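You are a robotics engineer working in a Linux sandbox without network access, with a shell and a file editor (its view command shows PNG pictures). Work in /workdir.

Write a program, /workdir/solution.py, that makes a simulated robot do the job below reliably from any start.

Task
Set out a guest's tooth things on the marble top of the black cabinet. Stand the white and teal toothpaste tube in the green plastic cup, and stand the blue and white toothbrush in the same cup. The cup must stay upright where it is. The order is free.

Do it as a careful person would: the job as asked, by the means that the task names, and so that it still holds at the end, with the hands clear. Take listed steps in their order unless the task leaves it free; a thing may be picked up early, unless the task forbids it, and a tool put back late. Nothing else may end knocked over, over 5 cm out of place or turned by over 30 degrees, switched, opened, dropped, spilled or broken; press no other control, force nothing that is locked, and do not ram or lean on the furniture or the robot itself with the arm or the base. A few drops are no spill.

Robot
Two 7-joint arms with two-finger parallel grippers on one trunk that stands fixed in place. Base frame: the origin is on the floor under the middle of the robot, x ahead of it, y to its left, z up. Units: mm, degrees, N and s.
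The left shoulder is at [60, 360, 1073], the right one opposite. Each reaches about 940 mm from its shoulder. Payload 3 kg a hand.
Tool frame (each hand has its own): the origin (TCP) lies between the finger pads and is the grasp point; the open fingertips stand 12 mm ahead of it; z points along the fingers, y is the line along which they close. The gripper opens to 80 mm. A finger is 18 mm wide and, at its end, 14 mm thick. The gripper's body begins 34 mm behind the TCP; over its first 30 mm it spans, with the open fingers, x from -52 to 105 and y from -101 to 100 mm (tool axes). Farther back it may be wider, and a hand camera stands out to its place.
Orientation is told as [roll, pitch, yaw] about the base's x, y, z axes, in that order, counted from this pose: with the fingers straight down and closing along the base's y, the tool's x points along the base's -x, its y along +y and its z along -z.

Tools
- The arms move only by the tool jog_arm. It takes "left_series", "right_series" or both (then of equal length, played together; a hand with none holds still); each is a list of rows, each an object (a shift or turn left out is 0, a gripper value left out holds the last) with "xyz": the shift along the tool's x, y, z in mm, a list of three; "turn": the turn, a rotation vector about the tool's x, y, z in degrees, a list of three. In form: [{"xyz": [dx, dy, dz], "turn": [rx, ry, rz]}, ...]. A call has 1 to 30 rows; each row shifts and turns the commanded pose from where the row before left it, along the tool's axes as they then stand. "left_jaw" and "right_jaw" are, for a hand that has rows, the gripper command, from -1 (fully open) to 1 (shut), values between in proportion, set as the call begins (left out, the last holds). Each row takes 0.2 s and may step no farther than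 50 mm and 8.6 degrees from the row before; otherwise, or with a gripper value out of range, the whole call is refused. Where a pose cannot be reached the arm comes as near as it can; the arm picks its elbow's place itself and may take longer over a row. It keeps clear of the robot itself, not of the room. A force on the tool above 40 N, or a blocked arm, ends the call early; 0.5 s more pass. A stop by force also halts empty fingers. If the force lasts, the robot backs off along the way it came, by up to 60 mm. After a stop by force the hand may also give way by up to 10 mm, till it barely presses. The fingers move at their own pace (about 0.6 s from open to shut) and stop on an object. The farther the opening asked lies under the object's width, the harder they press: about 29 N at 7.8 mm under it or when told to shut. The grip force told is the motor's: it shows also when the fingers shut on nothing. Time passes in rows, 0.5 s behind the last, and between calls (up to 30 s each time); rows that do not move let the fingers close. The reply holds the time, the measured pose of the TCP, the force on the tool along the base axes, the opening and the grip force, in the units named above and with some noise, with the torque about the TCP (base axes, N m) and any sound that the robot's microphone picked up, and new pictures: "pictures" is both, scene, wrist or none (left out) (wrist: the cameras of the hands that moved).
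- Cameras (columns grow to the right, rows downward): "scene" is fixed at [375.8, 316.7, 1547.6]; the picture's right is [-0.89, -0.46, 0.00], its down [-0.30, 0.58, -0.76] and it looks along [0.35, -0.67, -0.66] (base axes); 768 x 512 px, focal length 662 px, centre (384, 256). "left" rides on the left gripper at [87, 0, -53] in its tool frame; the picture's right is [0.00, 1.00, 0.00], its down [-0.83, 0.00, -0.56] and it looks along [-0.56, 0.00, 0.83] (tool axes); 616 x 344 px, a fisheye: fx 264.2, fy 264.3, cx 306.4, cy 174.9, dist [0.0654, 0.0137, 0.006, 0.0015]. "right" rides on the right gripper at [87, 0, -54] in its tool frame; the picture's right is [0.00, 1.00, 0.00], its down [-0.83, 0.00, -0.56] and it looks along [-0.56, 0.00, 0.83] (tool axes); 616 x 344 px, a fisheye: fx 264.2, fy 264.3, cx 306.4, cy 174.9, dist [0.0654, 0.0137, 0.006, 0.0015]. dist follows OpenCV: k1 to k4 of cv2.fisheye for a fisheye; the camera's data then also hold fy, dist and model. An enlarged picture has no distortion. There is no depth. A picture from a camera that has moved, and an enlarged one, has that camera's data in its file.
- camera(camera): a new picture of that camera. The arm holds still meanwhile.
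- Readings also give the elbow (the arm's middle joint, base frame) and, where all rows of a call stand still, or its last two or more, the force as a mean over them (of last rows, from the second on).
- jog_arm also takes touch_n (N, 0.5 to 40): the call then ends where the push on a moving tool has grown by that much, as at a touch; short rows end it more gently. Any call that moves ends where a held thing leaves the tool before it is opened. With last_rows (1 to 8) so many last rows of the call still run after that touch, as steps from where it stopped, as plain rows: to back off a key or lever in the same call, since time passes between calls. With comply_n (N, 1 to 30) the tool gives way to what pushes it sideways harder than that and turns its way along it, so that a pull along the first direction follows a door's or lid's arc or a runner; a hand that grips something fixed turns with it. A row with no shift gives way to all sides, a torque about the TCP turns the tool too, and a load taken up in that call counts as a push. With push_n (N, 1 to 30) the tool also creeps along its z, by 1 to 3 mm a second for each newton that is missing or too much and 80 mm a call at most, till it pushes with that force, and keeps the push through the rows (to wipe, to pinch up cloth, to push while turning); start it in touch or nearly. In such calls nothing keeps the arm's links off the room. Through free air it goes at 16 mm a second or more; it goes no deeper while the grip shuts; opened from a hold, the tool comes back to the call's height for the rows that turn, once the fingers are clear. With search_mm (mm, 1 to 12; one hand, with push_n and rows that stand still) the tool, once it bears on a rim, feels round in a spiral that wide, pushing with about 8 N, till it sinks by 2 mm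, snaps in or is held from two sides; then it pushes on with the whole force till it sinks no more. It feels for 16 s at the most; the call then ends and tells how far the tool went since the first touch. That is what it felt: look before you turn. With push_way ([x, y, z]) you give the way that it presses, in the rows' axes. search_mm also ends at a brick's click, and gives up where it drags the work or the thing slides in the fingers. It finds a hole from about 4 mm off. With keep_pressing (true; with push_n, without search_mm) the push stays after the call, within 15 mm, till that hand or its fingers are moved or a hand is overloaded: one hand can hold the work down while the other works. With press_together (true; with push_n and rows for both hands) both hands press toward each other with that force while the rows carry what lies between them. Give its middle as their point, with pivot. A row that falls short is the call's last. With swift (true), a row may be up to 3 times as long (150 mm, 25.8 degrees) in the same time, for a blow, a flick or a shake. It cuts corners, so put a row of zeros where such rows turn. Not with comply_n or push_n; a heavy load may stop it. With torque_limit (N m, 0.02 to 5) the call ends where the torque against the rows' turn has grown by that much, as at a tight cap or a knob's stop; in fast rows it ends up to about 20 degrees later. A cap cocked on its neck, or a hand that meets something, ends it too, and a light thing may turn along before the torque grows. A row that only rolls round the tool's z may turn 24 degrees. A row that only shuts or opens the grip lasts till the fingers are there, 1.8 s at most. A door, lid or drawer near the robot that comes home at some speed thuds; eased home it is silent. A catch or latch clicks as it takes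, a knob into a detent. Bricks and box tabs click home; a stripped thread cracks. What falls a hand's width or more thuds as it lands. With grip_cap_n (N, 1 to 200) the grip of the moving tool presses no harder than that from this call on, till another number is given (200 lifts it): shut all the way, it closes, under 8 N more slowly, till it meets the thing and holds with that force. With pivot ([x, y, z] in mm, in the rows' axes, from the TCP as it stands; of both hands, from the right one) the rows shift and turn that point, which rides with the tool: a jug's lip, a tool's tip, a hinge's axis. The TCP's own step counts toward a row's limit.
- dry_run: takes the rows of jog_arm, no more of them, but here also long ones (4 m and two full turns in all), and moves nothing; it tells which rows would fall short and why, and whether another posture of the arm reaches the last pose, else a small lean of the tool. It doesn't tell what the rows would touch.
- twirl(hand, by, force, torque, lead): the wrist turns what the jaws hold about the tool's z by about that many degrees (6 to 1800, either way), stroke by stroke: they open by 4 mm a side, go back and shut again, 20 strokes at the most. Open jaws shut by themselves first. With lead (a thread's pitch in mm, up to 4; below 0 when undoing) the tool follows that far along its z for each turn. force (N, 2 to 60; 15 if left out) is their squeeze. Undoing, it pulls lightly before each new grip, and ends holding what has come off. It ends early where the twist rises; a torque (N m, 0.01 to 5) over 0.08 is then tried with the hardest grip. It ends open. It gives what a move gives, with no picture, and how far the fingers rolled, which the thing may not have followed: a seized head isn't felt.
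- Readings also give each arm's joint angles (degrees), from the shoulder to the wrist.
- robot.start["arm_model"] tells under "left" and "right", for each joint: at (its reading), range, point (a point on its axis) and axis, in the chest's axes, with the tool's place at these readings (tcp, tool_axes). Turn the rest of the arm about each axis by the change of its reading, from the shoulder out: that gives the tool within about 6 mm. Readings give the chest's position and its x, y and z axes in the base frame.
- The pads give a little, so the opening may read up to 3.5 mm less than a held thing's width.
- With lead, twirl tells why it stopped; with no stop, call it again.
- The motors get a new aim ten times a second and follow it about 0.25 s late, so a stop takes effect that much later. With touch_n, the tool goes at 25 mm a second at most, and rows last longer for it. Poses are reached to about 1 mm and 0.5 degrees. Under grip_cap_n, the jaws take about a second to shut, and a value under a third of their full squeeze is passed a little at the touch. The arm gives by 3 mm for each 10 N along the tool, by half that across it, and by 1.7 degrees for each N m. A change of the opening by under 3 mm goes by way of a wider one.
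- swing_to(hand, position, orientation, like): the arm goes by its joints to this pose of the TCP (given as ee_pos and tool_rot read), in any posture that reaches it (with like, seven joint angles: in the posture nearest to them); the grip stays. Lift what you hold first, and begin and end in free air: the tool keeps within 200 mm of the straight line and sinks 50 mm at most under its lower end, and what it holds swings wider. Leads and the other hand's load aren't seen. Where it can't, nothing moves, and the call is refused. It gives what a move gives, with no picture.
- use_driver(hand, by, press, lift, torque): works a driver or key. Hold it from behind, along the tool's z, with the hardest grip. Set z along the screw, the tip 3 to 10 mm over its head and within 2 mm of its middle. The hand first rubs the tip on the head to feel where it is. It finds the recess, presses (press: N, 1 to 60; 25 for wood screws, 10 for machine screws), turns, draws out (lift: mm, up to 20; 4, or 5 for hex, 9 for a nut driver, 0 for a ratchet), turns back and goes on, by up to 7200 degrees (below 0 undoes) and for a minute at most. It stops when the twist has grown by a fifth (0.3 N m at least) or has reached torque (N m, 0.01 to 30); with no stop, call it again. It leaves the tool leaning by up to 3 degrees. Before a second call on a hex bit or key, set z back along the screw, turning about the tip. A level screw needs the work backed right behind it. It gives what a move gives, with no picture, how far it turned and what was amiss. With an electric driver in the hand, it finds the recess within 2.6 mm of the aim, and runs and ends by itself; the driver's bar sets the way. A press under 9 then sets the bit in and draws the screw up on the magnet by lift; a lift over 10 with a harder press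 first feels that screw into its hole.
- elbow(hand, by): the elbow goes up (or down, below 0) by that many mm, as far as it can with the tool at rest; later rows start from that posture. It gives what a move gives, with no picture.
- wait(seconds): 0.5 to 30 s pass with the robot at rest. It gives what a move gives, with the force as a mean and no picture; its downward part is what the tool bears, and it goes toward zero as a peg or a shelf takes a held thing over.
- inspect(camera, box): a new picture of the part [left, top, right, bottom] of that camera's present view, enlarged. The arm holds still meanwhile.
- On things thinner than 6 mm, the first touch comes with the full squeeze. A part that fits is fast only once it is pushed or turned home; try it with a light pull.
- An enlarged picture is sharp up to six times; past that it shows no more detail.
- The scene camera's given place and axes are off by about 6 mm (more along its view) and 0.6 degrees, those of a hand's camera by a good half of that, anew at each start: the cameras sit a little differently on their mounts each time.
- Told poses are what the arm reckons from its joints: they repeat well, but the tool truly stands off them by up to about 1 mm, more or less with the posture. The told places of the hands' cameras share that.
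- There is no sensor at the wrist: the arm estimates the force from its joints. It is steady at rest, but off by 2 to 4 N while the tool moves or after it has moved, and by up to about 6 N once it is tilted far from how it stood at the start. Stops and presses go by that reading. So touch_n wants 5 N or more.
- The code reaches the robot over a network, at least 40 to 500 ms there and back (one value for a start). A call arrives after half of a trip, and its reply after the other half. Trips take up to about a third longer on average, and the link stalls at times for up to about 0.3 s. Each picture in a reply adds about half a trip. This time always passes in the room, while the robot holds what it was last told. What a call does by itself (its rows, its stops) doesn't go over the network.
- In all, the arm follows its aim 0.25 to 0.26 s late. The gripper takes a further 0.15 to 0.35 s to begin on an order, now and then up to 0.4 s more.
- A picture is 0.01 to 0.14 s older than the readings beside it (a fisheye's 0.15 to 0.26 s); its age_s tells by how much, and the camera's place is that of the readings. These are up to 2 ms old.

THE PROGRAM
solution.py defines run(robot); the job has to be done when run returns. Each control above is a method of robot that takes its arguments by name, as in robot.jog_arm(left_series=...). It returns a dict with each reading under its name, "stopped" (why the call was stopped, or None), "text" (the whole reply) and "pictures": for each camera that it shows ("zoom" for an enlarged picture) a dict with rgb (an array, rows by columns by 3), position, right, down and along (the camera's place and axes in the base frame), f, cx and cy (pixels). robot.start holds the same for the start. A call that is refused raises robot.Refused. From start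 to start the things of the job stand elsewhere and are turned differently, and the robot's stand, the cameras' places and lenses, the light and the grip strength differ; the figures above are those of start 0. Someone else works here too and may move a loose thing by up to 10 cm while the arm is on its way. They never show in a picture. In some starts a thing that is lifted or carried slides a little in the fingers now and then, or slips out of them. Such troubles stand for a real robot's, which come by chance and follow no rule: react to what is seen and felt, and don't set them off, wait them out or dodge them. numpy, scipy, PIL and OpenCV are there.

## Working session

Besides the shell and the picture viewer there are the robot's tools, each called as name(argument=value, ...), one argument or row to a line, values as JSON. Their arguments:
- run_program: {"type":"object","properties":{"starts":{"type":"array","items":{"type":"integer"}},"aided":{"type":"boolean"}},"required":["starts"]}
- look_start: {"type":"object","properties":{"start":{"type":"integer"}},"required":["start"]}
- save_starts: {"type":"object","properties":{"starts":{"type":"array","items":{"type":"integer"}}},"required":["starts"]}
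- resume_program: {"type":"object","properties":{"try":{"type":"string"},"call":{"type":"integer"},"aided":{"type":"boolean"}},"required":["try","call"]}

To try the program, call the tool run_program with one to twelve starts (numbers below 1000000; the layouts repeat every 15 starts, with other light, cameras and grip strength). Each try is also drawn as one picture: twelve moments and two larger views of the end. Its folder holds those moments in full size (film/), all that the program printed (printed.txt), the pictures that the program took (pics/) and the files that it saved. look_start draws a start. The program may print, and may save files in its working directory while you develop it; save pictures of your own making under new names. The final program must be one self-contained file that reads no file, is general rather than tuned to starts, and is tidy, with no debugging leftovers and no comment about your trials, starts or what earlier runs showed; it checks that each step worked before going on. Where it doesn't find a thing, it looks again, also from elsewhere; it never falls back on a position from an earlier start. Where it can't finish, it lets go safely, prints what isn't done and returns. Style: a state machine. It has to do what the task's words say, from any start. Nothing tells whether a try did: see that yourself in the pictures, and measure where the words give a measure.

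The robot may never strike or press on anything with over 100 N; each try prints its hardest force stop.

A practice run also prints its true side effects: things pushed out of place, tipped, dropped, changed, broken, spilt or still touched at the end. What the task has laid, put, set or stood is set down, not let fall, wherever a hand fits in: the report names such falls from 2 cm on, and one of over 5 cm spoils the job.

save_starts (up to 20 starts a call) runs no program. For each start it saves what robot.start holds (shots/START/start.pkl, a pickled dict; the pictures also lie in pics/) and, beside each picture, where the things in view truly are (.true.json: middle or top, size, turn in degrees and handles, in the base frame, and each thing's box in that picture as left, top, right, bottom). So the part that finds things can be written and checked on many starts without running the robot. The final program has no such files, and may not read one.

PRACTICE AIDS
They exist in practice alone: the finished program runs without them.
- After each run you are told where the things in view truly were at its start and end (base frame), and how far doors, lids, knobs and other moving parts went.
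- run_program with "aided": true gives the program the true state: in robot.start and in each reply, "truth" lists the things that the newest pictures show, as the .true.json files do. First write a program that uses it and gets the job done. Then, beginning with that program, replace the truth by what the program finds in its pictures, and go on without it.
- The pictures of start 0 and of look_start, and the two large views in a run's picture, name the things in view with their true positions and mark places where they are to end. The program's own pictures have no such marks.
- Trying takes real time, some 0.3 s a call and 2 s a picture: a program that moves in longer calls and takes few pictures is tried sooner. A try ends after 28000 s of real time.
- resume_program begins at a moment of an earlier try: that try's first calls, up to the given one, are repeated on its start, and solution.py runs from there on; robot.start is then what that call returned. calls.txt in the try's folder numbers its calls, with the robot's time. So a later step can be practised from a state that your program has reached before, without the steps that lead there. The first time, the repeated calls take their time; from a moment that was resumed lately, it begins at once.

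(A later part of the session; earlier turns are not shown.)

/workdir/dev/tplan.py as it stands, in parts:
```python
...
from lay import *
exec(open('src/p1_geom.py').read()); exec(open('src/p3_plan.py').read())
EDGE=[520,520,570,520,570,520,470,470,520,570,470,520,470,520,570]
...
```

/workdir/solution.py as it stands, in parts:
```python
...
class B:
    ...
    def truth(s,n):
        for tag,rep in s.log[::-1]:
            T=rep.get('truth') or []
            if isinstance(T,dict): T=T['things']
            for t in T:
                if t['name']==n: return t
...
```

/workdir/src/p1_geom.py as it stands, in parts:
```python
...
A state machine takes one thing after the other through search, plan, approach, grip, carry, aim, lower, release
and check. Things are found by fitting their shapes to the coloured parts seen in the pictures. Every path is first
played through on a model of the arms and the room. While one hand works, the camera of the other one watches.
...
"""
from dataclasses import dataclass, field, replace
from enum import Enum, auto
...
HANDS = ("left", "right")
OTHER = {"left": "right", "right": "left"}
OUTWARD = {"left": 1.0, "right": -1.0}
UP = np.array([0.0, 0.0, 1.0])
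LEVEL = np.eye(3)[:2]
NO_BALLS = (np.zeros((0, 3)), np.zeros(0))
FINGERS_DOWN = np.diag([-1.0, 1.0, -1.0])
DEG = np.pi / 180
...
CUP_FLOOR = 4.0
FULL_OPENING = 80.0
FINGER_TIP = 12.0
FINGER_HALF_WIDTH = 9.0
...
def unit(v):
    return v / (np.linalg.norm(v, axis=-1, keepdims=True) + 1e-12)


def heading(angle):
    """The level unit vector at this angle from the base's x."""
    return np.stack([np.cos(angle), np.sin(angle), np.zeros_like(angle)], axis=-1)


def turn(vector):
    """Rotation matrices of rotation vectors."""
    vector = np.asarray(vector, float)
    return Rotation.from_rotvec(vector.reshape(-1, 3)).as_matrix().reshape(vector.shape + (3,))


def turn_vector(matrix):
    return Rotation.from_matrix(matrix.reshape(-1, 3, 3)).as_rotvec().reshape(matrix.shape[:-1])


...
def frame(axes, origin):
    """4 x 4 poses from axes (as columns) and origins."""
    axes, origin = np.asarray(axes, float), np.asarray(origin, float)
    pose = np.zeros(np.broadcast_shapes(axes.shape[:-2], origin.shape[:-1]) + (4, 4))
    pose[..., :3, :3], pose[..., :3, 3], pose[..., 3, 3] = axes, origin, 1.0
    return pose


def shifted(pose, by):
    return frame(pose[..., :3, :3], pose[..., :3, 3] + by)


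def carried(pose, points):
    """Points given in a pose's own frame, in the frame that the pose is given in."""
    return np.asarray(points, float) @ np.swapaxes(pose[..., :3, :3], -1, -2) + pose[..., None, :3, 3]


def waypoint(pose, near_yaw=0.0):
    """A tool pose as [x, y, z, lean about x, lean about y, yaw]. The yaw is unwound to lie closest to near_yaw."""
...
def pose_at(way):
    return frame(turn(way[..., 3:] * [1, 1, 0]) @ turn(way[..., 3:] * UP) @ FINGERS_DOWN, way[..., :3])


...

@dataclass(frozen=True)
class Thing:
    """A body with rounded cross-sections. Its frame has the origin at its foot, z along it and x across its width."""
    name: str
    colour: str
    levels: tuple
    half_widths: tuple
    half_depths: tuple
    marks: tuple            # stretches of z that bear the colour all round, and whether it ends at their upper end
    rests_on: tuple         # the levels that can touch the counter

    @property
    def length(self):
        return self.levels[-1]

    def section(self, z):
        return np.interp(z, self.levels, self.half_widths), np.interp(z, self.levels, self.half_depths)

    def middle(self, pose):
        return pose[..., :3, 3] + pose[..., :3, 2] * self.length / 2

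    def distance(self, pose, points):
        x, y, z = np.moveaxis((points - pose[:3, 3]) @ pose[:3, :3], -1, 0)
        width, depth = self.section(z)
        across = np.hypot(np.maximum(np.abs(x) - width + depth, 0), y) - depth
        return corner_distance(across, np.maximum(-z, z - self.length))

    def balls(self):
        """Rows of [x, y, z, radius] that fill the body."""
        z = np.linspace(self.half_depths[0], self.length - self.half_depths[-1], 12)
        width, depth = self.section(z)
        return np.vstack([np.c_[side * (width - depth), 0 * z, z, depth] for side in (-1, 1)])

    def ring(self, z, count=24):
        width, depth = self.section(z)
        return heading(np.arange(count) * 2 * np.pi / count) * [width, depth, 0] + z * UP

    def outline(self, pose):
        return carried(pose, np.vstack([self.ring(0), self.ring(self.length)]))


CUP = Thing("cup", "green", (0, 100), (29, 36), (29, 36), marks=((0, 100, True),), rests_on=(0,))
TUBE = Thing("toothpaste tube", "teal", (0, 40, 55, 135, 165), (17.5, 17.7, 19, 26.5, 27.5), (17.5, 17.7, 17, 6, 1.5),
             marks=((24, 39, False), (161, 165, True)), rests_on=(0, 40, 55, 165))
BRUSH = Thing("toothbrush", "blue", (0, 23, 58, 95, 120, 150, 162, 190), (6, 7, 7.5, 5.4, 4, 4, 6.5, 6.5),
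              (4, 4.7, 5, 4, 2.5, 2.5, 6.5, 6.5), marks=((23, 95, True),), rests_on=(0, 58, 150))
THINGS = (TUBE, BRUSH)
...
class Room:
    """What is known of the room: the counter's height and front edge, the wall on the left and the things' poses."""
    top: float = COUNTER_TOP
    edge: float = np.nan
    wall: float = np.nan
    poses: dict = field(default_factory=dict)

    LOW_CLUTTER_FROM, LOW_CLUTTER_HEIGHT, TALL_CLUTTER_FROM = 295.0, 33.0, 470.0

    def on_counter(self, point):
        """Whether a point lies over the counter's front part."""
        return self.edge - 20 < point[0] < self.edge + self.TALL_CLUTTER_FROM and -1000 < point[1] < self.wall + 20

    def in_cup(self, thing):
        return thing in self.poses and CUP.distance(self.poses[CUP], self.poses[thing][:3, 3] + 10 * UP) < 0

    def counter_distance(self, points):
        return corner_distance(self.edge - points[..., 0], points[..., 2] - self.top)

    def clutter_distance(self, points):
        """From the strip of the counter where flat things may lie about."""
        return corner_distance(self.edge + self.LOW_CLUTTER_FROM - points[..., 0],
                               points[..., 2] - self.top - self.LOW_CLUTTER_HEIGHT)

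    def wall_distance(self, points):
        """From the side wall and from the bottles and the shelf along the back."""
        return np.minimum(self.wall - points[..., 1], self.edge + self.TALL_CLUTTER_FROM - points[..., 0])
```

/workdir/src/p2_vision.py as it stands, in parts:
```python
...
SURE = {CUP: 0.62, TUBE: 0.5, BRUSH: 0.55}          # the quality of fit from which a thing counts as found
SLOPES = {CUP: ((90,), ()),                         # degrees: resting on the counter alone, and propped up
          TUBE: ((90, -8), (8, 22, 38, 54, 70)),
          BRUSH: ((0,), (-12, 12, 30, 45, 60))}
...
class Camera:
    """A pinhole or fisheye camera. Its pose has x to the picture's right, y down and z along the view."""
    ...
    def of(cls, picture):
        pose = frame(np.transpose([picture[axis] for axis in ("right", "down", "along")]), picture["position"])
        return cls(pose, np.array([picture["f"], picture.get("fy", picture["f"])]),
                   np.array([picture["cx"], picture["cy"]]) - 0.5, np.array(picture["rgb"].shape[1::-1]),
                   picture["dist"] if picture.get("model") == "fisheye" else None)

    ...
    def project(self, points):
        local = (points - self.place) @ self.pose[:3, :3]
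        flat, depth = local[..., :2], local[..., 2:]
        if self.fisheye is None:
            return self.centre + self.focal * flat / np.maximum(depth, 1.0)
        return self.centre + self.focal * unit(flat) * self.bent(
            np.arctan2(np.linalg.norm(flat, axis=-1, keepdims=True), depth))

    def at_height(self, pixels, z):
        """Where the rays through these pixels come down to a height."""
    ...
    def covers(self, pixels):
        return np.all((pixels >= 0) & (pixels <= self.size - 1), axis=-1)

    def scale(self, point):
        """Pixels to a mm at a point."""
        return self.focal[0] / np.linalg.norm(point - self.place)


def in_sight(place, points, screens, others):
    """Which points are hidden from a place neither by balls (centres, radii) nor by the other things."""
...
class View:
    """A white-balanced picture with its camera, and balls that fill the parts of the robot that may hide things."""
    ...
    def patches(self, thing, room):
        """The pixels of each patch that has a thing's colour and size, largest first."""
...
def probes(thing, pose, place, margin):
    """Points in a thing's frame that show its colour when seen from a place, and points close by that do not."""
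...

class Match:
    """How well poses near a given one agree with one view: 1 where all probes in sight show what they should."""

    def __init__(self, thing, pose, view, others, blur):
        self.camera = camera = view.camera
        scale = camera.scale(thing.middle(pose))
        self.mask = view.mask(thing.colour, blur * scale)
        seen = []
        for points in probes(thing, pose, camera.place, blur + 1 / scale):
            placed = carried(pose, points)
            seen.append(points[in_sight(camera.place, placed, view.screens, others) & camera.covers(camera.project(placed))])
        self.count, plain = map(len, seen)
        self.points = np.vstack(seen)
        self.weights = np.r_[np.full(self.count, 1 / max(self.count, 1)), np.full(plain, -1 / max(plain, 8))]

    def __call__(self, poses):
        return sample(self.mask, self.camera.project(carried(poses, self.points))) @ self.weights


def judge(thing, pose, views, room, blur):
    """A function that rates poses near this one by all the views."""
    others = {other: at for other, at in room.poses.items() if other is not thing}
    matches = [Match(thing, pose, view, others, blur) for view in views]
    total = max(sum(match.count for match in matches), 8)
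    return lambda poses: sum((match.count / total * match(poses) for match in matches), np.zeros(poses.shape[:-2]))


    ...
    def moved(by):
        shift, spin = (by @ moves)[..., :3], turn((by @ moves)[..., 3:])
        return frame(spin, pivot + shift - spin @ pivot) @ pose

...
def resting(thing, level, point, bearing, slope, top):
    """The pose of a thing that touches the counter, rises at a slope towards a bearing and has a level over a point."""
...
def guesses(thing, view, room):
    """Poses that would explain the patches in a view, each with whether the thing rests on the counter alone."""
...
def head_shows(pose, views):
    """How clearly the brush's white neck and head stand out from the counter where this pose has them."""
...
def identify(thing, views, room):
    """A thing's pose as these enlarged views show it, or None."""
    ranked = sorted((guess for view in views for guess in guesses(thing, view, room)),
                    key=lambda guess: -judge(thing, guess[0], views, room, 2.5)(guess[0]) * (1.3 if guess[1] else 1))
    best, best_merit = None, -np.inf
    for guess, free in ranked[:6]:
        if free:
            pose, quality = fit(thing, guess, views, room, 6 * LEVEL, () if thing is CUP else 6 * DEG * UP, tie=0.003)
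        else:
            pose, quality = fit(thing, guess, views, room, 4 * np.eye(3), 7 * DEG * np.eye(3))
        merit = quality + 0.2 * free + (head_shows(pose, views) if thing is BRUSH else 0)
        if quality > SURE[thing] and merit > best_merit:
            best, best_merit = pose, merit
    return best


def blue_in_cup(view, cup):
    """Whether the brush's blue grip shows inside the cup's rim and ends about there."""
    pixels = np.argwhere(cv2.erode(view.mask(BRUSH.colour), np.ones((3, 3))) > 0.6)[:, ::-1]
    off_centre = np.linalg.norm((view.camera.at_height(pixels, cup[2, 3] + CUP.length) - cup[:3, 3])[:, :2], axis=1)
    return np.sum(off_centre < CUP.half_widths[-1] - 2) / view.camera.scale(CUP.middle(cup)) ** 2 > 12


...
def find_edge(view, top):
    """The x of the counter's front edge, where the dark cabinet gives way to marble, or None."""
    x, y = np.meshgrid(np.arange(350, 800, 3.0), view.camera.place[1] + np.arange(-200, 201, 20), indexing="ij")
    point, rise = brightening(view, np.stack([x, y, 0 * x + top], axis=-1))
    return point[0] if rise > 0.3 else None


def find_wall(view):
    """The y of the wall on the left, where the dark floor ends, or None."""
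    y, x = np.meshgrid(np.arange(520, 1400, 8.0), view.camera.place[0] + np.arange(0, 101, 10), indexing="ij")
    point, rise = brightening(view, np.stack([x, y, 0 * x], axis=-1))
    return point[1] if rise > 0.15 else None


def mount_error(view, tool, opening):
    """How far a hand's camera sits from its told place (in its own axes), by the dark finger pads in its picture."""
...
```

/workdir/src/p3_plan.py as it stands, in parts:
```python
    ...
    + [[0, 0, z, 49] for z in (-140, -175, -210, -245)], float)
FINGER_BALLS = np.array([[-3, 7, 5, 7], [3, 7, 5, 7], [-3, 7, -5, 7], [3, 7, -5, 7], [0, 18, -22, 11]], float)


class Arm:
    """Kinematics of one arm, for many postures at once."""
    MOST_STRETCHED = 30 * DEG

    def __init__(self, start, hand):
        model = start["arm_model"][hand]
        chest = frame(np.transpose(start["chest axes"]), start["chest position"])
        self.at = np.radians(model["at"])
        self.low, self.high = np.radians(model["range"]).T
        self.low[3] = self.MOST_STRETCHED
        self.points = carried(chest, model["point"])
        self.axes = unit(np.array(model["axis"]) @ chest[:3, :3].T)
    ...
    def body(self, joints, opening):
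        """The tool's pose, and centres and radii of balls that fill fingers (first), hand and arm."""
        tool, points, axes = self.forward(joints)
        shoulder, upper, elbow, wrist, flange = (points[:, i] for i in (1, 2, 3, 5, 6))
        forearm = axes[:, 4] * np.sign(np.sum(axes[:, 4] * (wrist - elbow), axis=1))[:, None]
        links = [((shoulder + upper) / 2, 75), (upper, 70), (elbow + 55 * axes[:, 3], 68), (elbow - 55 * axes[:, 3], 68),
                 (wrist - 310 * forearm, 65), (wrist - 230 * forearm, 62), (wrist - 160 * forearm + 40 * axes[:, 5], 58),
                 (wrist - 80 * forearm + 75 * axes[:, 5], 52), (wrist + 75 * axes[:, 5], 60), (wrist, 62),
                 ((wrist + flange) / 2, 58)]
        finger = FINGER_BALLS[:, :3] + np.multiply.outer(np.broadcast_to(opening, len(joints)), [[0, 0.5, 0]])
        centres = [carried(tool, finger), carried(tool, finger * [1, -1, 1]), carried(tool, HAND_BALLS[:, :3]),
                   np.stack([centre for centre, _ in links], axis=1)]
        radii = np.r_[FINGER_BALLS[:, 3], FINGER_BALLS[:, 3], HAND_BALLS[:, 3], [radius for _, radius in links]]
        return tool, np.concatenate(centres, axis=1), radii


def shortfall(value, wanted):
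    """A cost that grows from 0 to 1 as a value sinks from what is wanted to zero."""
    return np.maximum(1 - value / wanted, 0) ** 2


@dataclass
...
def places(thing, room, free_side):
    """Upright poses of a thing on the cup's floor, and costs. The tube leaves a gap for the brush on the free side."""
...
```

```bash
cd /workdir && python3 - <<'E'
p='src/p3_plan.py'; s=open(p).read()
a=s.index("@dataclass\nclass Routes:")
head=s[:a]
rest='''@dataclass
class Routes:
    """Alternative routes of one hand, grown leg by leg. Those that the arm cannot follow freely drop out."""
    arm: Arm
    room: Room
    keep_off: tuple         # centres and radii of balls that the other arm takes up
    joints: np.ndarray      # per route: the posture at each waypoint
    ways: np.ndarray        # per route: its waypoints
    width: np.ndarray       # per route: the handled thing's width between the fingers
    hold: np.ndarray        # per route: that thing's pose in the tool's frame
    goal: np.ndarray        # per route: the pose in which it is set down
    cost: np.ndarray

    PER_ROUTE = ("joints", "ways", "width", "hold", "goal", "cost")

    def __len__(self):
        return len(self.cost)

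    def __getitem__(self, index):
        return replace(self, **{name: getattr(self, name)[index] for name in self.PER_ROUTE})

    def __add__(self, other):
        return replace(self, **{name: np.concatenate([getattr(self, name), getattr(other, name)])
                                for name in self.PER_ROUTE})

    def cheapest(self, count):
        return self[np.argsort(self.cost)[:count]]

    def best(self):
        """The cheapest route on its own, or None."""
        return self[np.argmin(self.cost)] if len(self) else None

    def pose(self, index=-1):
        return pose_at(self.ways[..., index, :])

    def branch(self, count):
        """Each route count times, and the number of each copy."""
        return self[np.repeat(np.arange(len(self)), count)], np.tile(np.arange(count), len(self))

    def dearer(self, by):
        return replace(self, cost=self.cost + by)

    def ending_clear_of(self, balls):
        _, centres, radii = self.arm.body(self.joints[:, -1], FULL_OPENING)
        gap = arms_apart(centres, radii, balls)
        return self.dearer(6 * shortfall(gap, 60))[gap > 25]

    def shift(self, by, **how):
        """Add a straight leg without a turn."""
        return self.through([waypoint(shifted(self.pose(), by), self.ways[:, -1, 5])], **how)

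    def travel(self, goals, **how):
        """Add three legs to the goal poses: straight or over the top, and with the wrist turning either way round."""
        start = self.ways[:, -1]
        near = waypoint(goals, start[:, 5])
        far = near.copy()
        far[:, 5] -= 2 * np.pi * np.sign(near[:, 5] - start[:, 5])
        worth_it = np.abs(far[:, 5]) < 250 * DEG
        routes, start, goal = self + self[worth_it], np.r_[start, start[worth_it]], np.r_[near, far[worth_it]]
        up, over = start.copy(), goal.copy()
        up[:, 2] = over[:, 2] = np.maximum(np.maximum(start[:, 2], goal[:, 2]), self.room.top + ABOVE_ALL)
        return (routes + routes.dearer(0.5)).through([np.r_[start, up], np.r_[goal, over], np.r_[goal, goal]], **how)

    def through(self, waypoints, **how):
        routes, kept = self, np.arange(len(self))
        for goal in waypoints:
            joints, cost = routes.play(goal[kept], **how)
            routes = replace(routes, joints=np.concatenate([routes.joints, joints[:, None]], axis=1),
                             ways=np.concatenate([routes.ways, goal[kept, None]], axis=1), cost=routes.cost + cost)
            routes, kept = routes[np.isfinite(cost)], kept[np.isfinite(cost)]
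        return routes

    def play(self, goal, load=None, target=None, close=False):
        """Follow one leg. Gives the postures at its end and the costs, which are infinite where it fails.

        load is the thing in the hand and target the one that the fingers go round. On a close leg the fingers and the
        load are meant to come near the counter and the cup.
        """
        start, joints = self.ways[:, -1], self.joints[:, -1].copy()
        span, opening = goal - start, opening_for(self.width, RELEASE_PLAY if load else APPROACH_PLAY)
        steps = np.ceil(np.maximum(np.linalg.norm(span[:, :3], axis=1) / 35, np.linalg.norm(span[:, 3:], axis=1) / 0.2))
        motion, worst = np.zeros(len(self)), np.zeros(len(self))
        for step in range(1, int(steps.max(initial=0)) + 1):
            live = np.flatnonzero((steps >= step) & np.isfinite(worst))
            if not len(live):
                break
            aim = pose_at(start[live] + span[live] * (step / steps[live, None]))
            after = self.arm.step(joints[live], aim)
            stride = np.abs(after - joints[live]).max(axis=1)
            tool, centres, radii = self.arm.body(after, opening[live])
            slack = np.minimum(after - self.arm.low, self.arm.high - after).min(axis=1)
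            gap, risk = self.hand_gap(centres, radii, load, target, close)
            if load and not close:
                load_gap, load_risk = self.load_gap(load, tool @ self.hold[live])
                gap, risk = np.minimum(gap, load_gap), risk + load_risk
            cost = 12 * shortfall(slack, 25 * DEG) + 6 * shortfall(gap, 25) + risk
            astray = np.linalg.norm((tool - aim)[:, :3, 3], axis=1) > 2
            cost[astray | (stride > 0.6) | (slack < 3 * DEG) | (gap < (1 if close else 4))] = np.inf
            joints[live], motion[live], worst[live] = after, motion[live] + stride, np.maximum(worst[live], cost)
        return joints, worst + 0.3 * motion

    def hand_gap(self, centres, radii, load, target, close):
        """The least clearance of the arm, and a cost for coming low over the clutter."""
        room, fingers = self.room, 2 * len(FINGER_BALLS)
        rest = slice(fingers if close else 0, None)
        gaps = [room.wall_distance(centres) - radii - 10, (room.counter_distance(centres) - radii)[:, rest] - 6,
                arms_apart(centres, radii, self.keep_off)[:, None]]
        for thing, pose in room.others(load).items():
            gap = thing.distance(pose, centres) - radii
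            gaps.append(3 * gap[:, fingers:] if thing is target else gap)
        low = (room.clutter_distance(centres) - radii)[:, rest].min(axis=1)
        return np.hstack(gaps).min(axis=1), 2 * shortfall(low, 10)

    def load_gap(self, load, poses):
        """The least clearance of the carried thing, and a cost for being low over the clutter or beyond the counter."""
        room, balls = self.room, load.balls()
        centres = carried(poses, balls[:, :3])
        gaps = [room.wall_distance(centres), room.counter_distance(centres)]
        gaps += [thing.distance(pose, centres) for thing, pose in room.others(load).items()]
        low = (room.clutter_distance(centres) - balls[:, 3]).min(axis=1)
        risk = 2 * shortfall(low, 10) + 3 * shortfall(load.middle(poses)[:, 0] - room.edge, 110)
        return (np.min(gaps, axis=0) - balls[:, 3]).min(axis=1), risk


def grips(thing, pose, top, levels):
    """Ways to take a thing at these levels (each with a cost), as tool poses, widths and costs."""
    across, normal, along = pose[:3, :3].T
    closings = [(normal, 1, 0.0), (across, 0, 2.5)] if thing is TUBE else [(unit(np.cross(UP, along)), 0, 0.0)]
    found = []
    for closing, dimension, closing_cost in closings:
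        for y, angle, (level, level_cost) in product((closing, -closing), np.arange(-100, 101, 10) * DEG, levels.items()):
            z = turn(-angle * y) @ -along
            x = np.cross(y, z)
            lean = np.arccos(np.clip(-z[2], -1, 1))
            spot, width = pose[:3, 3] + level * along, 2 * thing.section(level)[dimension]
            fingers = FINGER_TIP * -z[2] + FINGER_HALF_WIDTH * abs(x[2]) + opening_for(width, APPROACH_PLAY) / 2 * abs(y[2])
            too_low = top + fingers - spot[2]
            camera_on_axis = -55 * DEG < angle < -5 * DEG
            if lean > (22 if too_low > 0 else 50) * DEG or camera_on_axis:
                continue
            cost = closing_cost + level_cost + (lean / ((14 if too_low > 0 else 35) * DEG)) ** 2 + 1.5 * (angle < -0.1)
            found.append((frame(np.c_[x, y, z], spot + z * max(too_low, 0) / z[2]), width, cost))
    return [np.array(column) for column in zip(*found)]


def plan_pick(routes, thing, levels):
    """Extend a hand's route: over the thing (three legs), down to it, and up with it."""
    pose = routes.room.poses[thing]
    options = grips(thing, pose, routes.room.top, levels)
    if not options:
        return routes[:0]
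    tools, widths, costs = options
    routes, _ = routes.branch(len(tools))
    routes = replace(routes, width=widths, hold=np.linalg.inv(tools) @ pose, cost=costs)
    routes = routes.travel(shifted(tools, HOVER * UP)).shift(-HOVER * UP, target=thing, close=True)
    return routes.shift((RISE + CUP_FLOOR) * UP, load=thing, close=True)


def places_in_cup(thing, room):
    """Upright poses of a thing on the cup's floor, the sides to come from, and costs.

    The tube stands off centre with its flat to the brush's side, so that it leaves a gap there.
    """
    floor = room.poses[CUP][:3, 3] + CUP_FLOOR * UP
    axes = turn(np.outer(np.arange(0, 360, 15) * DEG, UP))
    inside = [other for other in THINGS if other is not thing and room.in_cup(other)]
    if not inside:
        brush_side = heading(np.copysign(90 * DEG, room.poses.get(BRUSH, room.poses[CUP])[1, 3] - floor[1]))
        facing = axes[:, :, 1] @ brush_side
        off = -np.sign(facing)[:, None] * axes[:, :, 1] if thing is TUBE else brush_side
        poses = frame(axes, floor + OFF_CENTRE[thing] * off)
        sides = unit((thing.middle(room.poses[thing]) - poses[:, :3, 3]) * [1, 1, 0])
        return poses, sides, 12 * (1 - facing ** 2) * (thing is TUBE)
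    other, balls, sides = inside[0], thing.balls(), heading(np.arange(0, 360, 10) * DEG)
    poses = frame(axes[:, None], floor + OFF_CENTRE[thing] * sides)
    gaps = other.distance(room.poses[other], carried(poses, balls[:, :3])) - balls[:, 3]
    entry = other.distance(room.poses[other], carried(poses, np.outer(np.arange(90, 200, 10), UP))) - balls[0, 3]
    costs = shortfall(gaps.min(axis=2), 5) + 6 * shortfall(entry.min(axis=2), 14)
    widest = costs.argmin(axis=1)
    return poses[np.arange(len(axes)), widest], sides[widest], costs.min(axis=1)


def places_in_the_open(thing, room):
    """Resting poses of a thing on a free part of the counter nearby, the sides to come from, and costs."""
    now = thing.middle(room.poses[thing])
    spots = np.array(list(product(room.edge + np.arange(120, 201, 40), now[1] + np.arange(-300, 301, 50), [room.top])))
    costs = np.linalg.norm((spots - now)[:, :2], axis=1) / 200 + 20 * shortfall(room.wall_distance(spots), 260)
    costs += sum(20 * shortfall(other.distance(pose, spots), 220) for other, pose in room.others(thing).items())
    poses = np.array([resting(thing, thing.length / 2, spots[costs.argmin()], bearing * DEG, slope * DEG, room.top)
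                      for slope in SLOPES[thing][0] for bearing in range(0, 360, 20)])
    return poses, np.zeros((len(poses), 3)), np.zeros(len(poses))


def plan_place(routes, thing, places):
    """Extend routes that hold a thing: beside one of the places (three legs), over it, down, and away."""
    poses, sides, costs = places(thing, routes.room)
    routes, which = routes.branch(len(poses))
    routes = replace(routes, goal=poses[which]).dearer(costs[which])
    tools = routes.goal @ np.linalg.inv(routes.hold)
    away = np.linalg.norm((routes.pose() @ routes.hold - routes.goal)[:, :2, 3], axis=1, keepdims=True)
    beside = shifted(tools, RISE * UP + np.minimum(away, BESIDE_CUP) * sides[which])
    sensible = tools[:, 2, 2] < np.sin(12 * DEG)
    routes = routes[sensible].travel(beside[sensible], load=thing)
    routes = routes.shift((routes.goal - routes.pose() @ routes.hold)[:, :3, 3] * [1, 1, 0], load=thing)
    routes = routes.shift(-RISE * UP, load=thing, close=True)
    return routes.shift(way_out(routes.pose()), load=thing, close=True)


def way_out(tool):
    """The shift that takes open fingers off a thing."""
    return BACK_OFF * (0.25 * UP - tool[..., :3, 2])


def plan_view(routes, mount, spot, elevation, rate):
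    """Extend a hand's route to where its camera looks at a spot. rate gives a cost for a pose of the camera."""
    azimuth, raised, distance = (grid.ravel() for grid in np.meshgrid(
        np.arange(-120, 121, 15) * DEG, np.array([-10, 0, 12]) * DEG, [290.0, 360.0, 450.0, 560.0]))
    slope = elevation + raised
    place = spot - distance[:, None] * (heading(azimuth) * np.cos(slope)[:, None] - np.outer(np.sin(slope), UP))
    clear_of_fingers = 10 * DEG
    pitch = 90 * DEG - slope + clear_of_fingers - np.arccos(mount[2, 2])
    axes = turn(np.outer(azimuth, UP)) @ turn(np.outer(-pitch, [0, 1, 0])) @ FINGERS_DOWN
    high = place[:, 2] > routes.room.top + ABOVE_ALL
    tools = frame(axes, place - axes @ mount[:3, 3])[high]
    costs = ((raised / (15 * DEG)) ** 2 + ((distance - 320) / 130) ** 2)[high] + [rate(tool @ mount) for tool in tools]
    routes, _ = routes.branch(len(tools))
    return routes.dearer(costs).travel(tools)
'''
head=head.replace('''FINGER_BALLS = np.array([[-3, 7, 5, 7], [3, 7, 5, 7], [-3, 7, -5, 7], [3, 7, -5, 7], [0, 18, -22, 11]], float)
''','''FINGER_BALLS = np.array([[-3, 7, 5, 7], [3, 7, 5, 7], [-3, 7, -5, 7], [3, 7, -5, 7], [0, 18, -22, 11]], float)

ABOVE_ALL = 260.0           # the height over the counter from which a hand meets none of the things
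HOVER = 70.0                # of the tool over its grip, before it goes down
RISE = 116.0                # of a thing over its place, before it goes down: its foot then clears the cup's rim
BESIDE_CUP = 75.0           # from a thing's place in the cup to where it is first looked at in the hand
BACK_OFF = 65.0
APPROACH_PLAY, RELEASE_PLAY = 30.0, 16.0            # by which the open fingers are wider than the thing
OFF_CENTRE = {TUBE: 7.0, BRUSH: 19.5}
UPPER_LEVELS = {TUBE: {140: 0.0, 147: 0.8, 128: 0.3}, BRUSH: {128: 0.0, 140: 0.4, 121: 0.3}}
ANY_LEVEL = {thing: {level: abs(level - thing.length / 2) / 40 for level in range(12, thing.length - 5, 14)}
             for thing in THINGS}
HOVERING, GRIPPING, LIFTED, BESIDE, OVER = 3, 4, 5, -4, -3         # waypoints of a route that picks and places
''')
head=head.rstrip('\n')+'''


def opening_for(width, play):
    return np.minimum(width + play, FULL_OPENING)


def arms_apart(centres, radii, balls):
    """For each posture of one arm: how far its large balls keep from these balls, beyond a safe distance."""
    large, other_large = radii > 20, balls[1] > 20
    apart = cdist(centres[:, large].reshape(-1, 3), balls[0][other_large]) - balls[1][other_large]
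    return (apart.min(axis=1, initial=np.inf).reshape(len(centres), large.sum()) - radii[large]).min(axis=1) - 35


'''
head=head.replace('''        return tool, np.concatenate(centres, axis=1), radii

''','''        return tool, np.concatenate(centres, axis=1), radii

    def balls(self, joints, opening):
        """Centres and radii of all the balls of one or several postures."""
        _, centres, radii = self.body(np.reshape(joints, (-1, 7)), opening)
        return centres.reshape(-1, 3), np.tile(radii, len(centres))

''',1)
open(p,'w').write(head+rest)

p='src/p1_geom.py'; s=open(p).read()
s=s.replace('''    def on_counter(self, point):''','''    def others(self, thing):
        return {other: pose for other, pose in self.poses.items() if other is not thing}

    def on_counter(self, point):''')
s=s.replace("from dataclasses import","from collections import Counter\nfrom dataclasses import")
open(p,'w').write(s)

p='src/p2_vision.py'; s=open(p).read()
s=s.replace('''    others = {other: at for other, at in room.poses.items() if other is not thing}
    matches = [Match(thing, pose, view, others, blur) for view in views]''','''    matches = [Match(thing, pose, view, room.others(thing), blur) for view in views]''')
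s=s.replace('''class Match:''','''def share_seen(thing, pose, camera, screens, room):
    """The share of a thing's coloured parts that a camera can see."""
    points = carried(pose, probes(thing, pose, camera.place, 1.0)[0])
    seen = in_sight(camera.place, points, screens, room.others(thing)) & camera.covers(camera.project(points))
    return seen.sum() / max(len(points), 48)


class Match:''')
open(p,'w').write(s)
E
cat > src/p4_rig.py <<'E'


# ------------------------------------------------------------------------------------------------------------- robot

class Setback(Exception):
    """A step did not go as planned."""


class Rig:
    """The robot's readings and moves."""
    ROWS_A_CALL, ROW_TURN, EMPTY_BELOW = 30, 7 * DEG, 1.2

    def __init__(self, robot):
        self.robot, self.readings = robot, dict(robot.start)
        self.arms = {hand: Arm(robot.start, hand) for hand in HANDS}
        self.yaws = dict.fromkeys(HANDS, 0.0)
        self.gripping = None

    def tool(self, hand):
        axes = Rotation.from_euler("xyz", self.readings[f"{hand}_tool_rot"], degrees=True).as_matrix()
        return frame(axes @ FINGERS_DOWN, self.readings[f"{hand}_ee_pos"])

    def way(self, hand, pose=None):
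        """The waypoint of a hand's present pose, or of one nearby."""
        return waypoint(self.tool(hand) if pose is None else pose, self.yaws[hand])

    def joints(self, hand):
        return np.radians(self.readings[f"{hand}_joint angles"])

    def opening(self, hand):
        return self.readings[f"{hand}_opening"]

    def balls(self, hand):
        return self.arms[hand].balls(self.joints(hand), self.opening(hand))

    def holds(self, hand):
        return self.gripping == hand and self.opening(hand) > self.EMPTY_BELOW

    def jog(self, hand, rows, **options):
        """One call. Tells why it was stopped, if it was."""
        reply = self.robot.jog_arm(**{f"{hand}_series": rows}, **options)
        self.readings.update(reply)
        if self.gripping == hand and not self.holds(hand):
            raise Setback("the fingers are empty")
        return reply["stopped"]

    def open(self, hand, opening):
        if self.gripping == hand or abs(self.opening(hand) - opening) > 3:
            self.gripping = None if self.gripping == hand else self.gripping
            self.jog(hand, [{}], **{f"{hand}_jaw": float(1 - 2 * opening / FULL_OPENING)})

    def grip(self, hand):
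        self.gripping = hand
        self.jog(hand, [{}], **{f"{hand}_jaw": 1.0})

    def follow(self, hand, ways, stride=45.0, **options):
        """Move a hand through waypoints in rows of up to this length. Tells why it was stopped, if it was."""
        path = [self.way(hand)]
        for goal in ways:
            span = goal - path[-1]
            rows = max(np.linalg.norm(span[:3]) / stride, (np.linalg.norm(span[3:5]) + abs(span[5])) / self.ROW_TURN)
            path += list(np.linspace(path[-1], goal, int(np.ceil(rows)) + 1)[1:])
        for first in range(0, len(path) - 1, self.ROWS_A_CALL):
            part = np.array(path[first:first + self.ROWS_A_CALL + 1])
            rows = [{"xyz": step[:3, 3].tolist(), "turn": np.degrees(turn_vector(step[:3, :3])).tolist()}
                    for step in np.linalg.inv(pose_at(part[:-1])) @ pose_at(part[1:])]
            self.yaws[hand] = (part[:, 5].min() + part[:, 5].max()) / 2
            stopped = self.jog(hand, rows, **options)
            self.yaws[hand] = self.way(hand)[5]
            if stopped:
                return stopped
        return None

    def move(self, hand, ways, stride=45.0):
        """Follow waypoints through free air, and make sure that the hand arrives."""
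        stopped = self.follow(hand, ways, stride)
        miss = self.way(hand) - ways[-1]
        if stopped or np.linalg.norm(miss[:3]) > 15 or np.linalg.norm(miss[3:]) > 5 * DEG:
            raise Setback(f"the {hand} hand did not arrive ({stopped or 'it fell short'})")

    def shift(self, hand, by, stride=20.0, **options):
        return self.follow(hand, [self.way(hand, shifted(self.tool(hand), by))], stride, **options)

    def feel_down(self, hand, depth, beyond):
        """Go down by a depth and creep on beyond it. Gives how far short of the depth it touched, or None."""
        bottom, creep = self.tool(hand)[2, 3] - depth, 7.0 if beyond else 0.0
        touched = (self.shift(hand, -max(depth - creep, 0) * UP, stride=5.0, touch_n=7)
                   or beyond and self.shift(hand, -(creep + beyond) * UP, stride=1.0, touch_n=5))
        return self.tool(hand)[2, 3] - bottom if touched else None


class Eyes:
    """The cameras. They keep the room's poses up to date."""
    CUP_LOST, CUP_NOISE, AIM_ERROR = 100.0, 1.5, 0.4 * DEG

    def __init__(self, rig, room):
        self.rig, self.room = rig, room
        self.lenses = {name: Camera.of(picture) for name, picture in rig.robot.start["pictures"].items()}
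        self.mounts = {hand: np.linalg.inv(rig.tool(hand)) @ self.lenses[hand].pose for hand in HANDS}
        self.doubt = np.diag([self.CUP_LOST] * 2 + [self.AIM_ERROR] * 6) ** 2

    def camera(self, name):
        lens = self.lenses[name]
        return replace(lens, pose=self.rig.tool(name) @ self.mounts[name]) if name in HANDS else lens

    def screens(self, camera):
        centres, radii = (np.concatenate(part) for part in zip(*map(self.rig.balls, HANDS)))
        outside = np.linalg.norm(centres - camera.place, axis=1) > radii + 15
        return centres[outside], radii[outside]

    def wide_view(self, name):
        camera = self.camera(name)
        return View(self.rig.robot.camera(camera=name)["pictures"][name]["rgb"], camera, self.screens(camera))

    def close_up(self, name, points, margin):
        """An enlarged view of some points and a margin round them."""
        camera = self.camera(name)
        pixels, spare = camera.project(points), margin * camera.scale(points.mean(axis=0))
        low = np.clip(pixels.min(axis=0) - spare, 0, camera.size - 60)
        high = np.clip(pixels.max(axis=0) + spare, low + 60, camera.size)
        picture = self.rig.robot.inspect(camera=name, box=np.r_[low, high].astype(int).tolist())["pictures"]["zoom"]
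        return View(picture["rgb"], replace(Camera.of(picture), pose=camera.pose), self.screens(camera))

    def close_ups(self, thing, pose, margin, least_share=0.2):
        """Enlarged views of a thing by those hands whose cameras can see enough of it."""
        return {hand: self.close_up(hand, thing.outline(pose), margin) for hand in HANDS
                if share_seen(thing, pose, self.camera(hand), self.screens(self.camera(hand)), self.room) > least_share}

    def calibrate(self, hand):
        error = mount_error(self.wide_view(hand), self.rig.tool(hand), self.rig.opening(hand))
        self.mounts[hand] = self.mounts[hand] @ frame(np.eye(3), error)

    def find(self, things):
        """Look for things in all that the cameras see from where they are."""
        for name in HANDS + ("scene",):
            missing = [thing for thing in things if thing not in self.room.poses]
            wide = self.wide_view(name) if missing else None
            for thing in missing:
                self.find_in(thing, name, wide)

    def find_in(self, thing, name, wide):
        tried = []
        for pixels in wide.patches(thing, self.room):
            spot = wide.camera.at_height(pixels.mean(axis=0), self.room.top + 30)
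            if len(tried) < 4 and self.room.on_counter(spot) and all(np.linalg.norm(spot - old) > 40 for old in tried):
                tried.append(spot)
                pose = identify(thing, [self.close_up(name, spot[None], thing.length)], self.room)
                if pose is not None:
                    self.room.poses[thing] = pose
                    return

    def find_again(self, thing):
        """Look closely at where a thing was. Tells whether it is there or close by; if not, its pose is forgotten."""
        views = self.close_ups(thing, self.room.poses.pop(thing), 80)
        pose = identify(thing, list(views.values()), self.room)
        if pose is not None:
            self.room.poses[thing] = pose
        return pose is not None

    def follow_up(self, thing):
        """Fit a resting thing afresh. Gives how far it is from where it was; zero where no camera can see it."""
        before = self.room.poses[thing]
        views = list(self.close_ups(thing, before, 25).values())
        if not views:
            return 0.0
        pose, quality = fit(thing, before, views, self.room, 4 * LEVEL, 3 * DEG * UP)
        if quality < LIKELY:
            return np.inf
        self.room.poses[thing] = pose
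        return np.linalg.norm(thing.middle(pose) - thing.middle(before))

    def in_hand(self, thing, hand, hold):
        """Fit a thing that may have slid or turned between the pads. Gives its pose in the tool's frame, or None."""
        tool = self.rig.tool(hand)
        views = list(self.close_ups(thing, tool @ hold, 45).values())
        starts = tool @ frame(turn(np.outer(np.radians([0, -15, 15, -30, 30]), [0, 1, 0])), np.zeros(3)) @ hold
        start = max(starts, key=lambda pose: judge(thing, pose, views, self.room, 6)(pose))
        axes = tool[:3, :3].T
        pose, quality = fit(thing, start, views, self.room, axes * [[4], [1], [4]], axes * [[1], [6], [1]] * DEG,
                            pivot=tool[:3, 3], blurs=(7, 3, 0.7))
        self.room.poses[thing] = pose if quality > LIKELY else tool @ hold
        return np.linalg.inv(tool) @ pose if quality > LIKELY else None

    def track_cup(self):
        """Measure the cup with each hand camera that has a good view of it. Tells whether one of them found it."""
        sightings = [(hand, view.camera, identify(CUP, [view], self.room))
                     for hand, view in self.close_ups(CUP, self.room.poses[CUP], 100, least_share=0.7).items()]
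        sightings = [sighting for sighting in sightings if sighting[2] is not None]
        if sightings:
            self.weigh(sightings)
        return bool(sightings)

    def doubt_cup(self, by):
        self.doubt[:2, :2] += by ** 2 * np.eye(2)

    def weigh(self, sightings):
        """A Kalman step for the cup's place and for the small errors in the aim of the two hand cameras."""
        cup, effects, misses = self.room.poses[CUP], [], []
        for hand, camera, seen in sightings:
            ray = CUP.middle(seen) - camera.place
            swing = np.cross(ray, camera.pose[:3, :3].T)
            slip = (swing - np.outer(swing[:, 2], ray / ray[2]))[:, :2].T
            effects.append(np.hstack([np.eye(2)] + [slip * (hand == each) for each in HANDS]))
            misses.append((seen - cup)[:2, 3])
        effect, miss = np.vstack(effects), np.concatenate(misses)

        def spread():
            return effect @ self.doubt @ effect.T + self.CUP_NOISE ** 2 * np.eye(len(miss))

        if miss @ np.linalg.solve(spread(), miss) > 20:
            self.doubt_cup(self.CUP_LOST)
        gain = self.doubt @ effect.T @ np.linalg.inv(spread())
        self.doubt -= gain @ effect @ self.doubt
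        shift, *aims = np.split(gain @ miss, [2, 5])
        for hand, aim in zip(HANDS, aims):
            self.mounts[hand] = self.mounts[hand] @ frame(turn(aim), np.zeros(3))
        for thing in [CUP] + [thing for thing in THINGS if self.room.in_cup(thing)]:
            self.room.poses[thing] = shifted(self.room.poses[thing], shift @ LEVEL)

    def look_into_cup(self):
        """Note which of the things that are not known to be elsewhere stand in the cup."""
        room, cup = self.room, self.room.poses[CUP]
        candidates = [thing for thing in THINGS if thing not in room.poses or room.in_cup(thing)]
        floor = shifted(cup, CUP_FLOOR * UP)
        views = [self.close_up(hand, BRUSH.outline(floor), 50) for hand in HANDS if candidates]
        for thing in candidates:
            pose = room.poses.pop(thing, floor)
            if thing is TUBE:
                pose = tube_in_cup(pose, views, room)
            elif not any(blue_in_cup(view, cup) for view in views):
                pose = None
            if pose is not None:
                room.poses[thing] = pose
E
cat > src/p5_job.py <<'E'


# --------------------------------------------------------------------------------------------------------------- job

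class State(Enum):
    SURVEY = auto()
    SEARCH = auto()
    CHECK = auto()
    LOCATE = auto()
    PLAN = auto()
    APPROACH = auto()
    GRIP = auto()
    CARRY = auto()
    AIM = auto()
    LOWER = auto()
    SET_ASIDE = auto()
    RELEASE = auto()
    RECOVER = auto()
    END = auto()


class Job:
    """The state machine. Each state is a method of its name that does one step, checks it and gives the next state."""
    MOST_STEPS, MOST_TRIES, MOST_SWEEPS, MOST_AIMS = 400, 12, 3, 7
    CARRY_STRIDE = 25.0

    def __init__(self, robot):
        self.rig, self.room = Rig(robot), Room()
        self.eyes = Eyes(self.rig, self.room)
        self.thing = self.hand = self.route = self.places = self.slot = None
        self.tries, self.sweeps, self.aims, self.looks = Counter(), Counter(), 0, 0
        self.last_seen = None

    def run(self):
        state = State.SURVEY
        for _ in range(self.MOST_STEPS):
            try:
                state = getattr(self, state.name.lower())()
            except (Setback, self.rig.robot.Refused) as trouble:
                print(f"{state.name}: {trouble}")
                state = State.END if state in (State.SURVEY, State.RECOVER) else State.RECOVER
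            if state is State.END:
                break
        self.end()

    def survey(self):
        """Raise both hands in front of the counter, calibrate their cameras, and find its edge and the side wall."""
        rig, room = self.rig, self.room
        for post, (x, y) in enumerate(((420, 330), (370, 380), (450, 420))):
            for hand in HANDS:
                goal = np.array([x, y * OUTWARD[hand], room.top + 340, 0, 0, 0])
                rig.open(hand, FULL_OPENING)
                rig.move(hand, [np.r_[rig.way(hand)[:2], goal[2:]], goal])
                if post == 0:
                    self.eyes.calibrate(hand)
            view = self.eyes.wide_view("left")
            room.edge = room.edge or find_edge(view, room.top) or find_edge(self.eyes.wide_view("right"), room.top)
            room.wall = room.wall or find_wall(view)
            if room.edge and room.wall:
                return State.SEARCH
        raise Setback("the counter's edge or the wall beside it is not to be seen")

    def search(self):
        """Look for what is missing: from here, where it was last seen, and then all along the counter."""
        room = self.room
        wanted = [thing for thing in (CUP,) + THINGS if thing not in room.poses and self.worth_trying(thing)]
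        spots = [np.array([room.edge + 170, y, room.top]) for y in (0, 300, -300, room.wall - 160, -560)]
        for spot in [None] + [self.last_seen] * (self.last_seen is not None) + spots:
            if spot is not None:
                self.face(spot)
            self.eyes.find(wanted)
            if all(thing in room.poses for thing in wanted):
                break
        self.sweeps.update(thing for thing in wanted if thing not in room.poses)
        if CUP in room.poses:
            return State.CHECK
        return State.SEARCH if self.worth_trying(CUP) else State.END

    def check(self):
        """Measure the cup, see what stands in it, and choose the thing to fetch next."""
        room = self.room
        self.face(room.poses[CUP][:3, 3] + 80 * UP)
        if not self.eyes.track_cup():
            print("CHECK: the cup does not stand where it was seen")
            self.tries[CUP] += 1
            room.poses.clear()
            return State.SEARCH
        self.eyes.look_into_cup()
        self.thing = next((thing for thing in THINGS if not room.in_cup(thing) and self.worth_trying(thing)), None)
        if self.thing is None:
            return State.END
        return State.LOCATE if self.thing in room.poses else State.SEARCH

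    def locate(self):
        """Measure the thing's pose from close by, with both cameras."""
        if not self.worth_trying(self.thing):
            return State.CHECK
        self.tries[self.thing] += 1
        self.last_seen = self.thing.middle(self.room.poses[self.thing])
        self.face(self.last_seen)
        return State.PLAN if self.eyes.find_again(self.thing) else State.SEARCH

    def plan(self):
        """Choose hand, grip and route. A thing that is too hemmed in for a grip at its upper end is first moved."""
        for levels, self.places in ((UPPER_LEVELS, places_in_cup), (ANY_LEVEL, places_in_the_open)):
            routes = {hand: plan_place(plan_pick(self.routes(hand, NO_BALLS), self.thing, levels[self.thing]).cheapest(24),
                                       self.thing, self.places).best() for hand in HANDS}
            for self.hand in sorted((hand for hand in HANDS if routes[hand] is not None), key=lambda hand: routes[hand].cost):
                self.route = routes[self.hand]
                if self.post_watcher():
                    return State.APPROACH
        print(f"PLAN: no free way to the {self.thing.name}")
        return State.LOCATE

    def approach(self):
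        """Bring the open fingers over the thing, and correct their place by a fresh look."""
        rig, hand, route = self.rig, self.hand, self.route
        rig.open(hand, opening_for(route.width, APPROACH_PLAY))
        rig.move(hand, route.ways[1:HOVERING + 1])
        if self.eyes.follow_up(self.thing) > 12:
            raise Setback(f"the {self.thing.name} is no longer where it was")
        rig.move(hand, [rig.way(hand, shifted(self.room.poses[self.thing] @ np.linalg.inv(route.hold), HOVER * UP))])
        return State.GRIP

    def grip(self):
        """Go down round the thing (to the counter, if it lies there), see that it is between the fingers, and shut."""
        rig, hand, name = self.rig, self.hand, self.thing.name
        to_counter = self.route.ways[GRIPPING, 2] < self.room.top + FINGER_TIP + 4
        short = rig.feel_down(hand, HOVER, beyond=8.0 * to_counter)
        if short is not None:
            if short > 4:
                raise Setback(f"the fingers met something on the way down to the {name}")
            rig.shift(hand, 0.7 * UP)
        if self.eyes.follow_up(self.thing) > 9:
            raise Setback(f"the {name} is not between the fingers")
        rig.grip(hand)
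        if abs(rig.opening(hand) - self.route.width) > 8:
            rig.open(hand, opening_for(rig.opening(hand), RELEASE_PLAY))
            raise Setback(f"what was gripped is not as wide as the {name}")
        return State.CARRY

    def carry(self):
        """Lift the thing and bring it beside the cup, upright."""
        to_cup = self.places is places_in_cup
        self.rig.move(self.hand, self.route.ways[LIFTED:OVER if to_cup else LIFTED + 1], self.CARRY_STRIDE)
        self.slot, self.aims = None, 0
        return State.AIM if to_cup else State.SET_ASIDE

    def aim(self):
        """See how the thing sits in the fingers and where the cup is, and correct until it is upright over its slot."""
        room, thing = self.room, self.thing
        self.aims += 1
        hold = self.eyes.in_hand(thing, self.hand, self.route.hold)
        if hold is None or self.aims > self.MOST_AIMS or not self.eyes.track_cup():
            print(f"AIM: the {thing.name} cannot be lined up with the cup")
            return State.SET_ASIDE
        self.route = replace(self.route, hold=hold)
        if self.slot is not None:
            miss = (room.poses[thing] - room.poses[CUP])[:3, 3] - self.slot
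            if np.linalg.norm(miss[:2]) < 1.5 + 0.4 * self.aims and room.poses[thing][2, 2] > np.cos(3 * DEG):
                return State.LOWER
        if not self.bring_over(places_in_cup):
            print(f"AIM: the {thing.name} does not go into the cup as it is held")
            return State.SET_ASIDE
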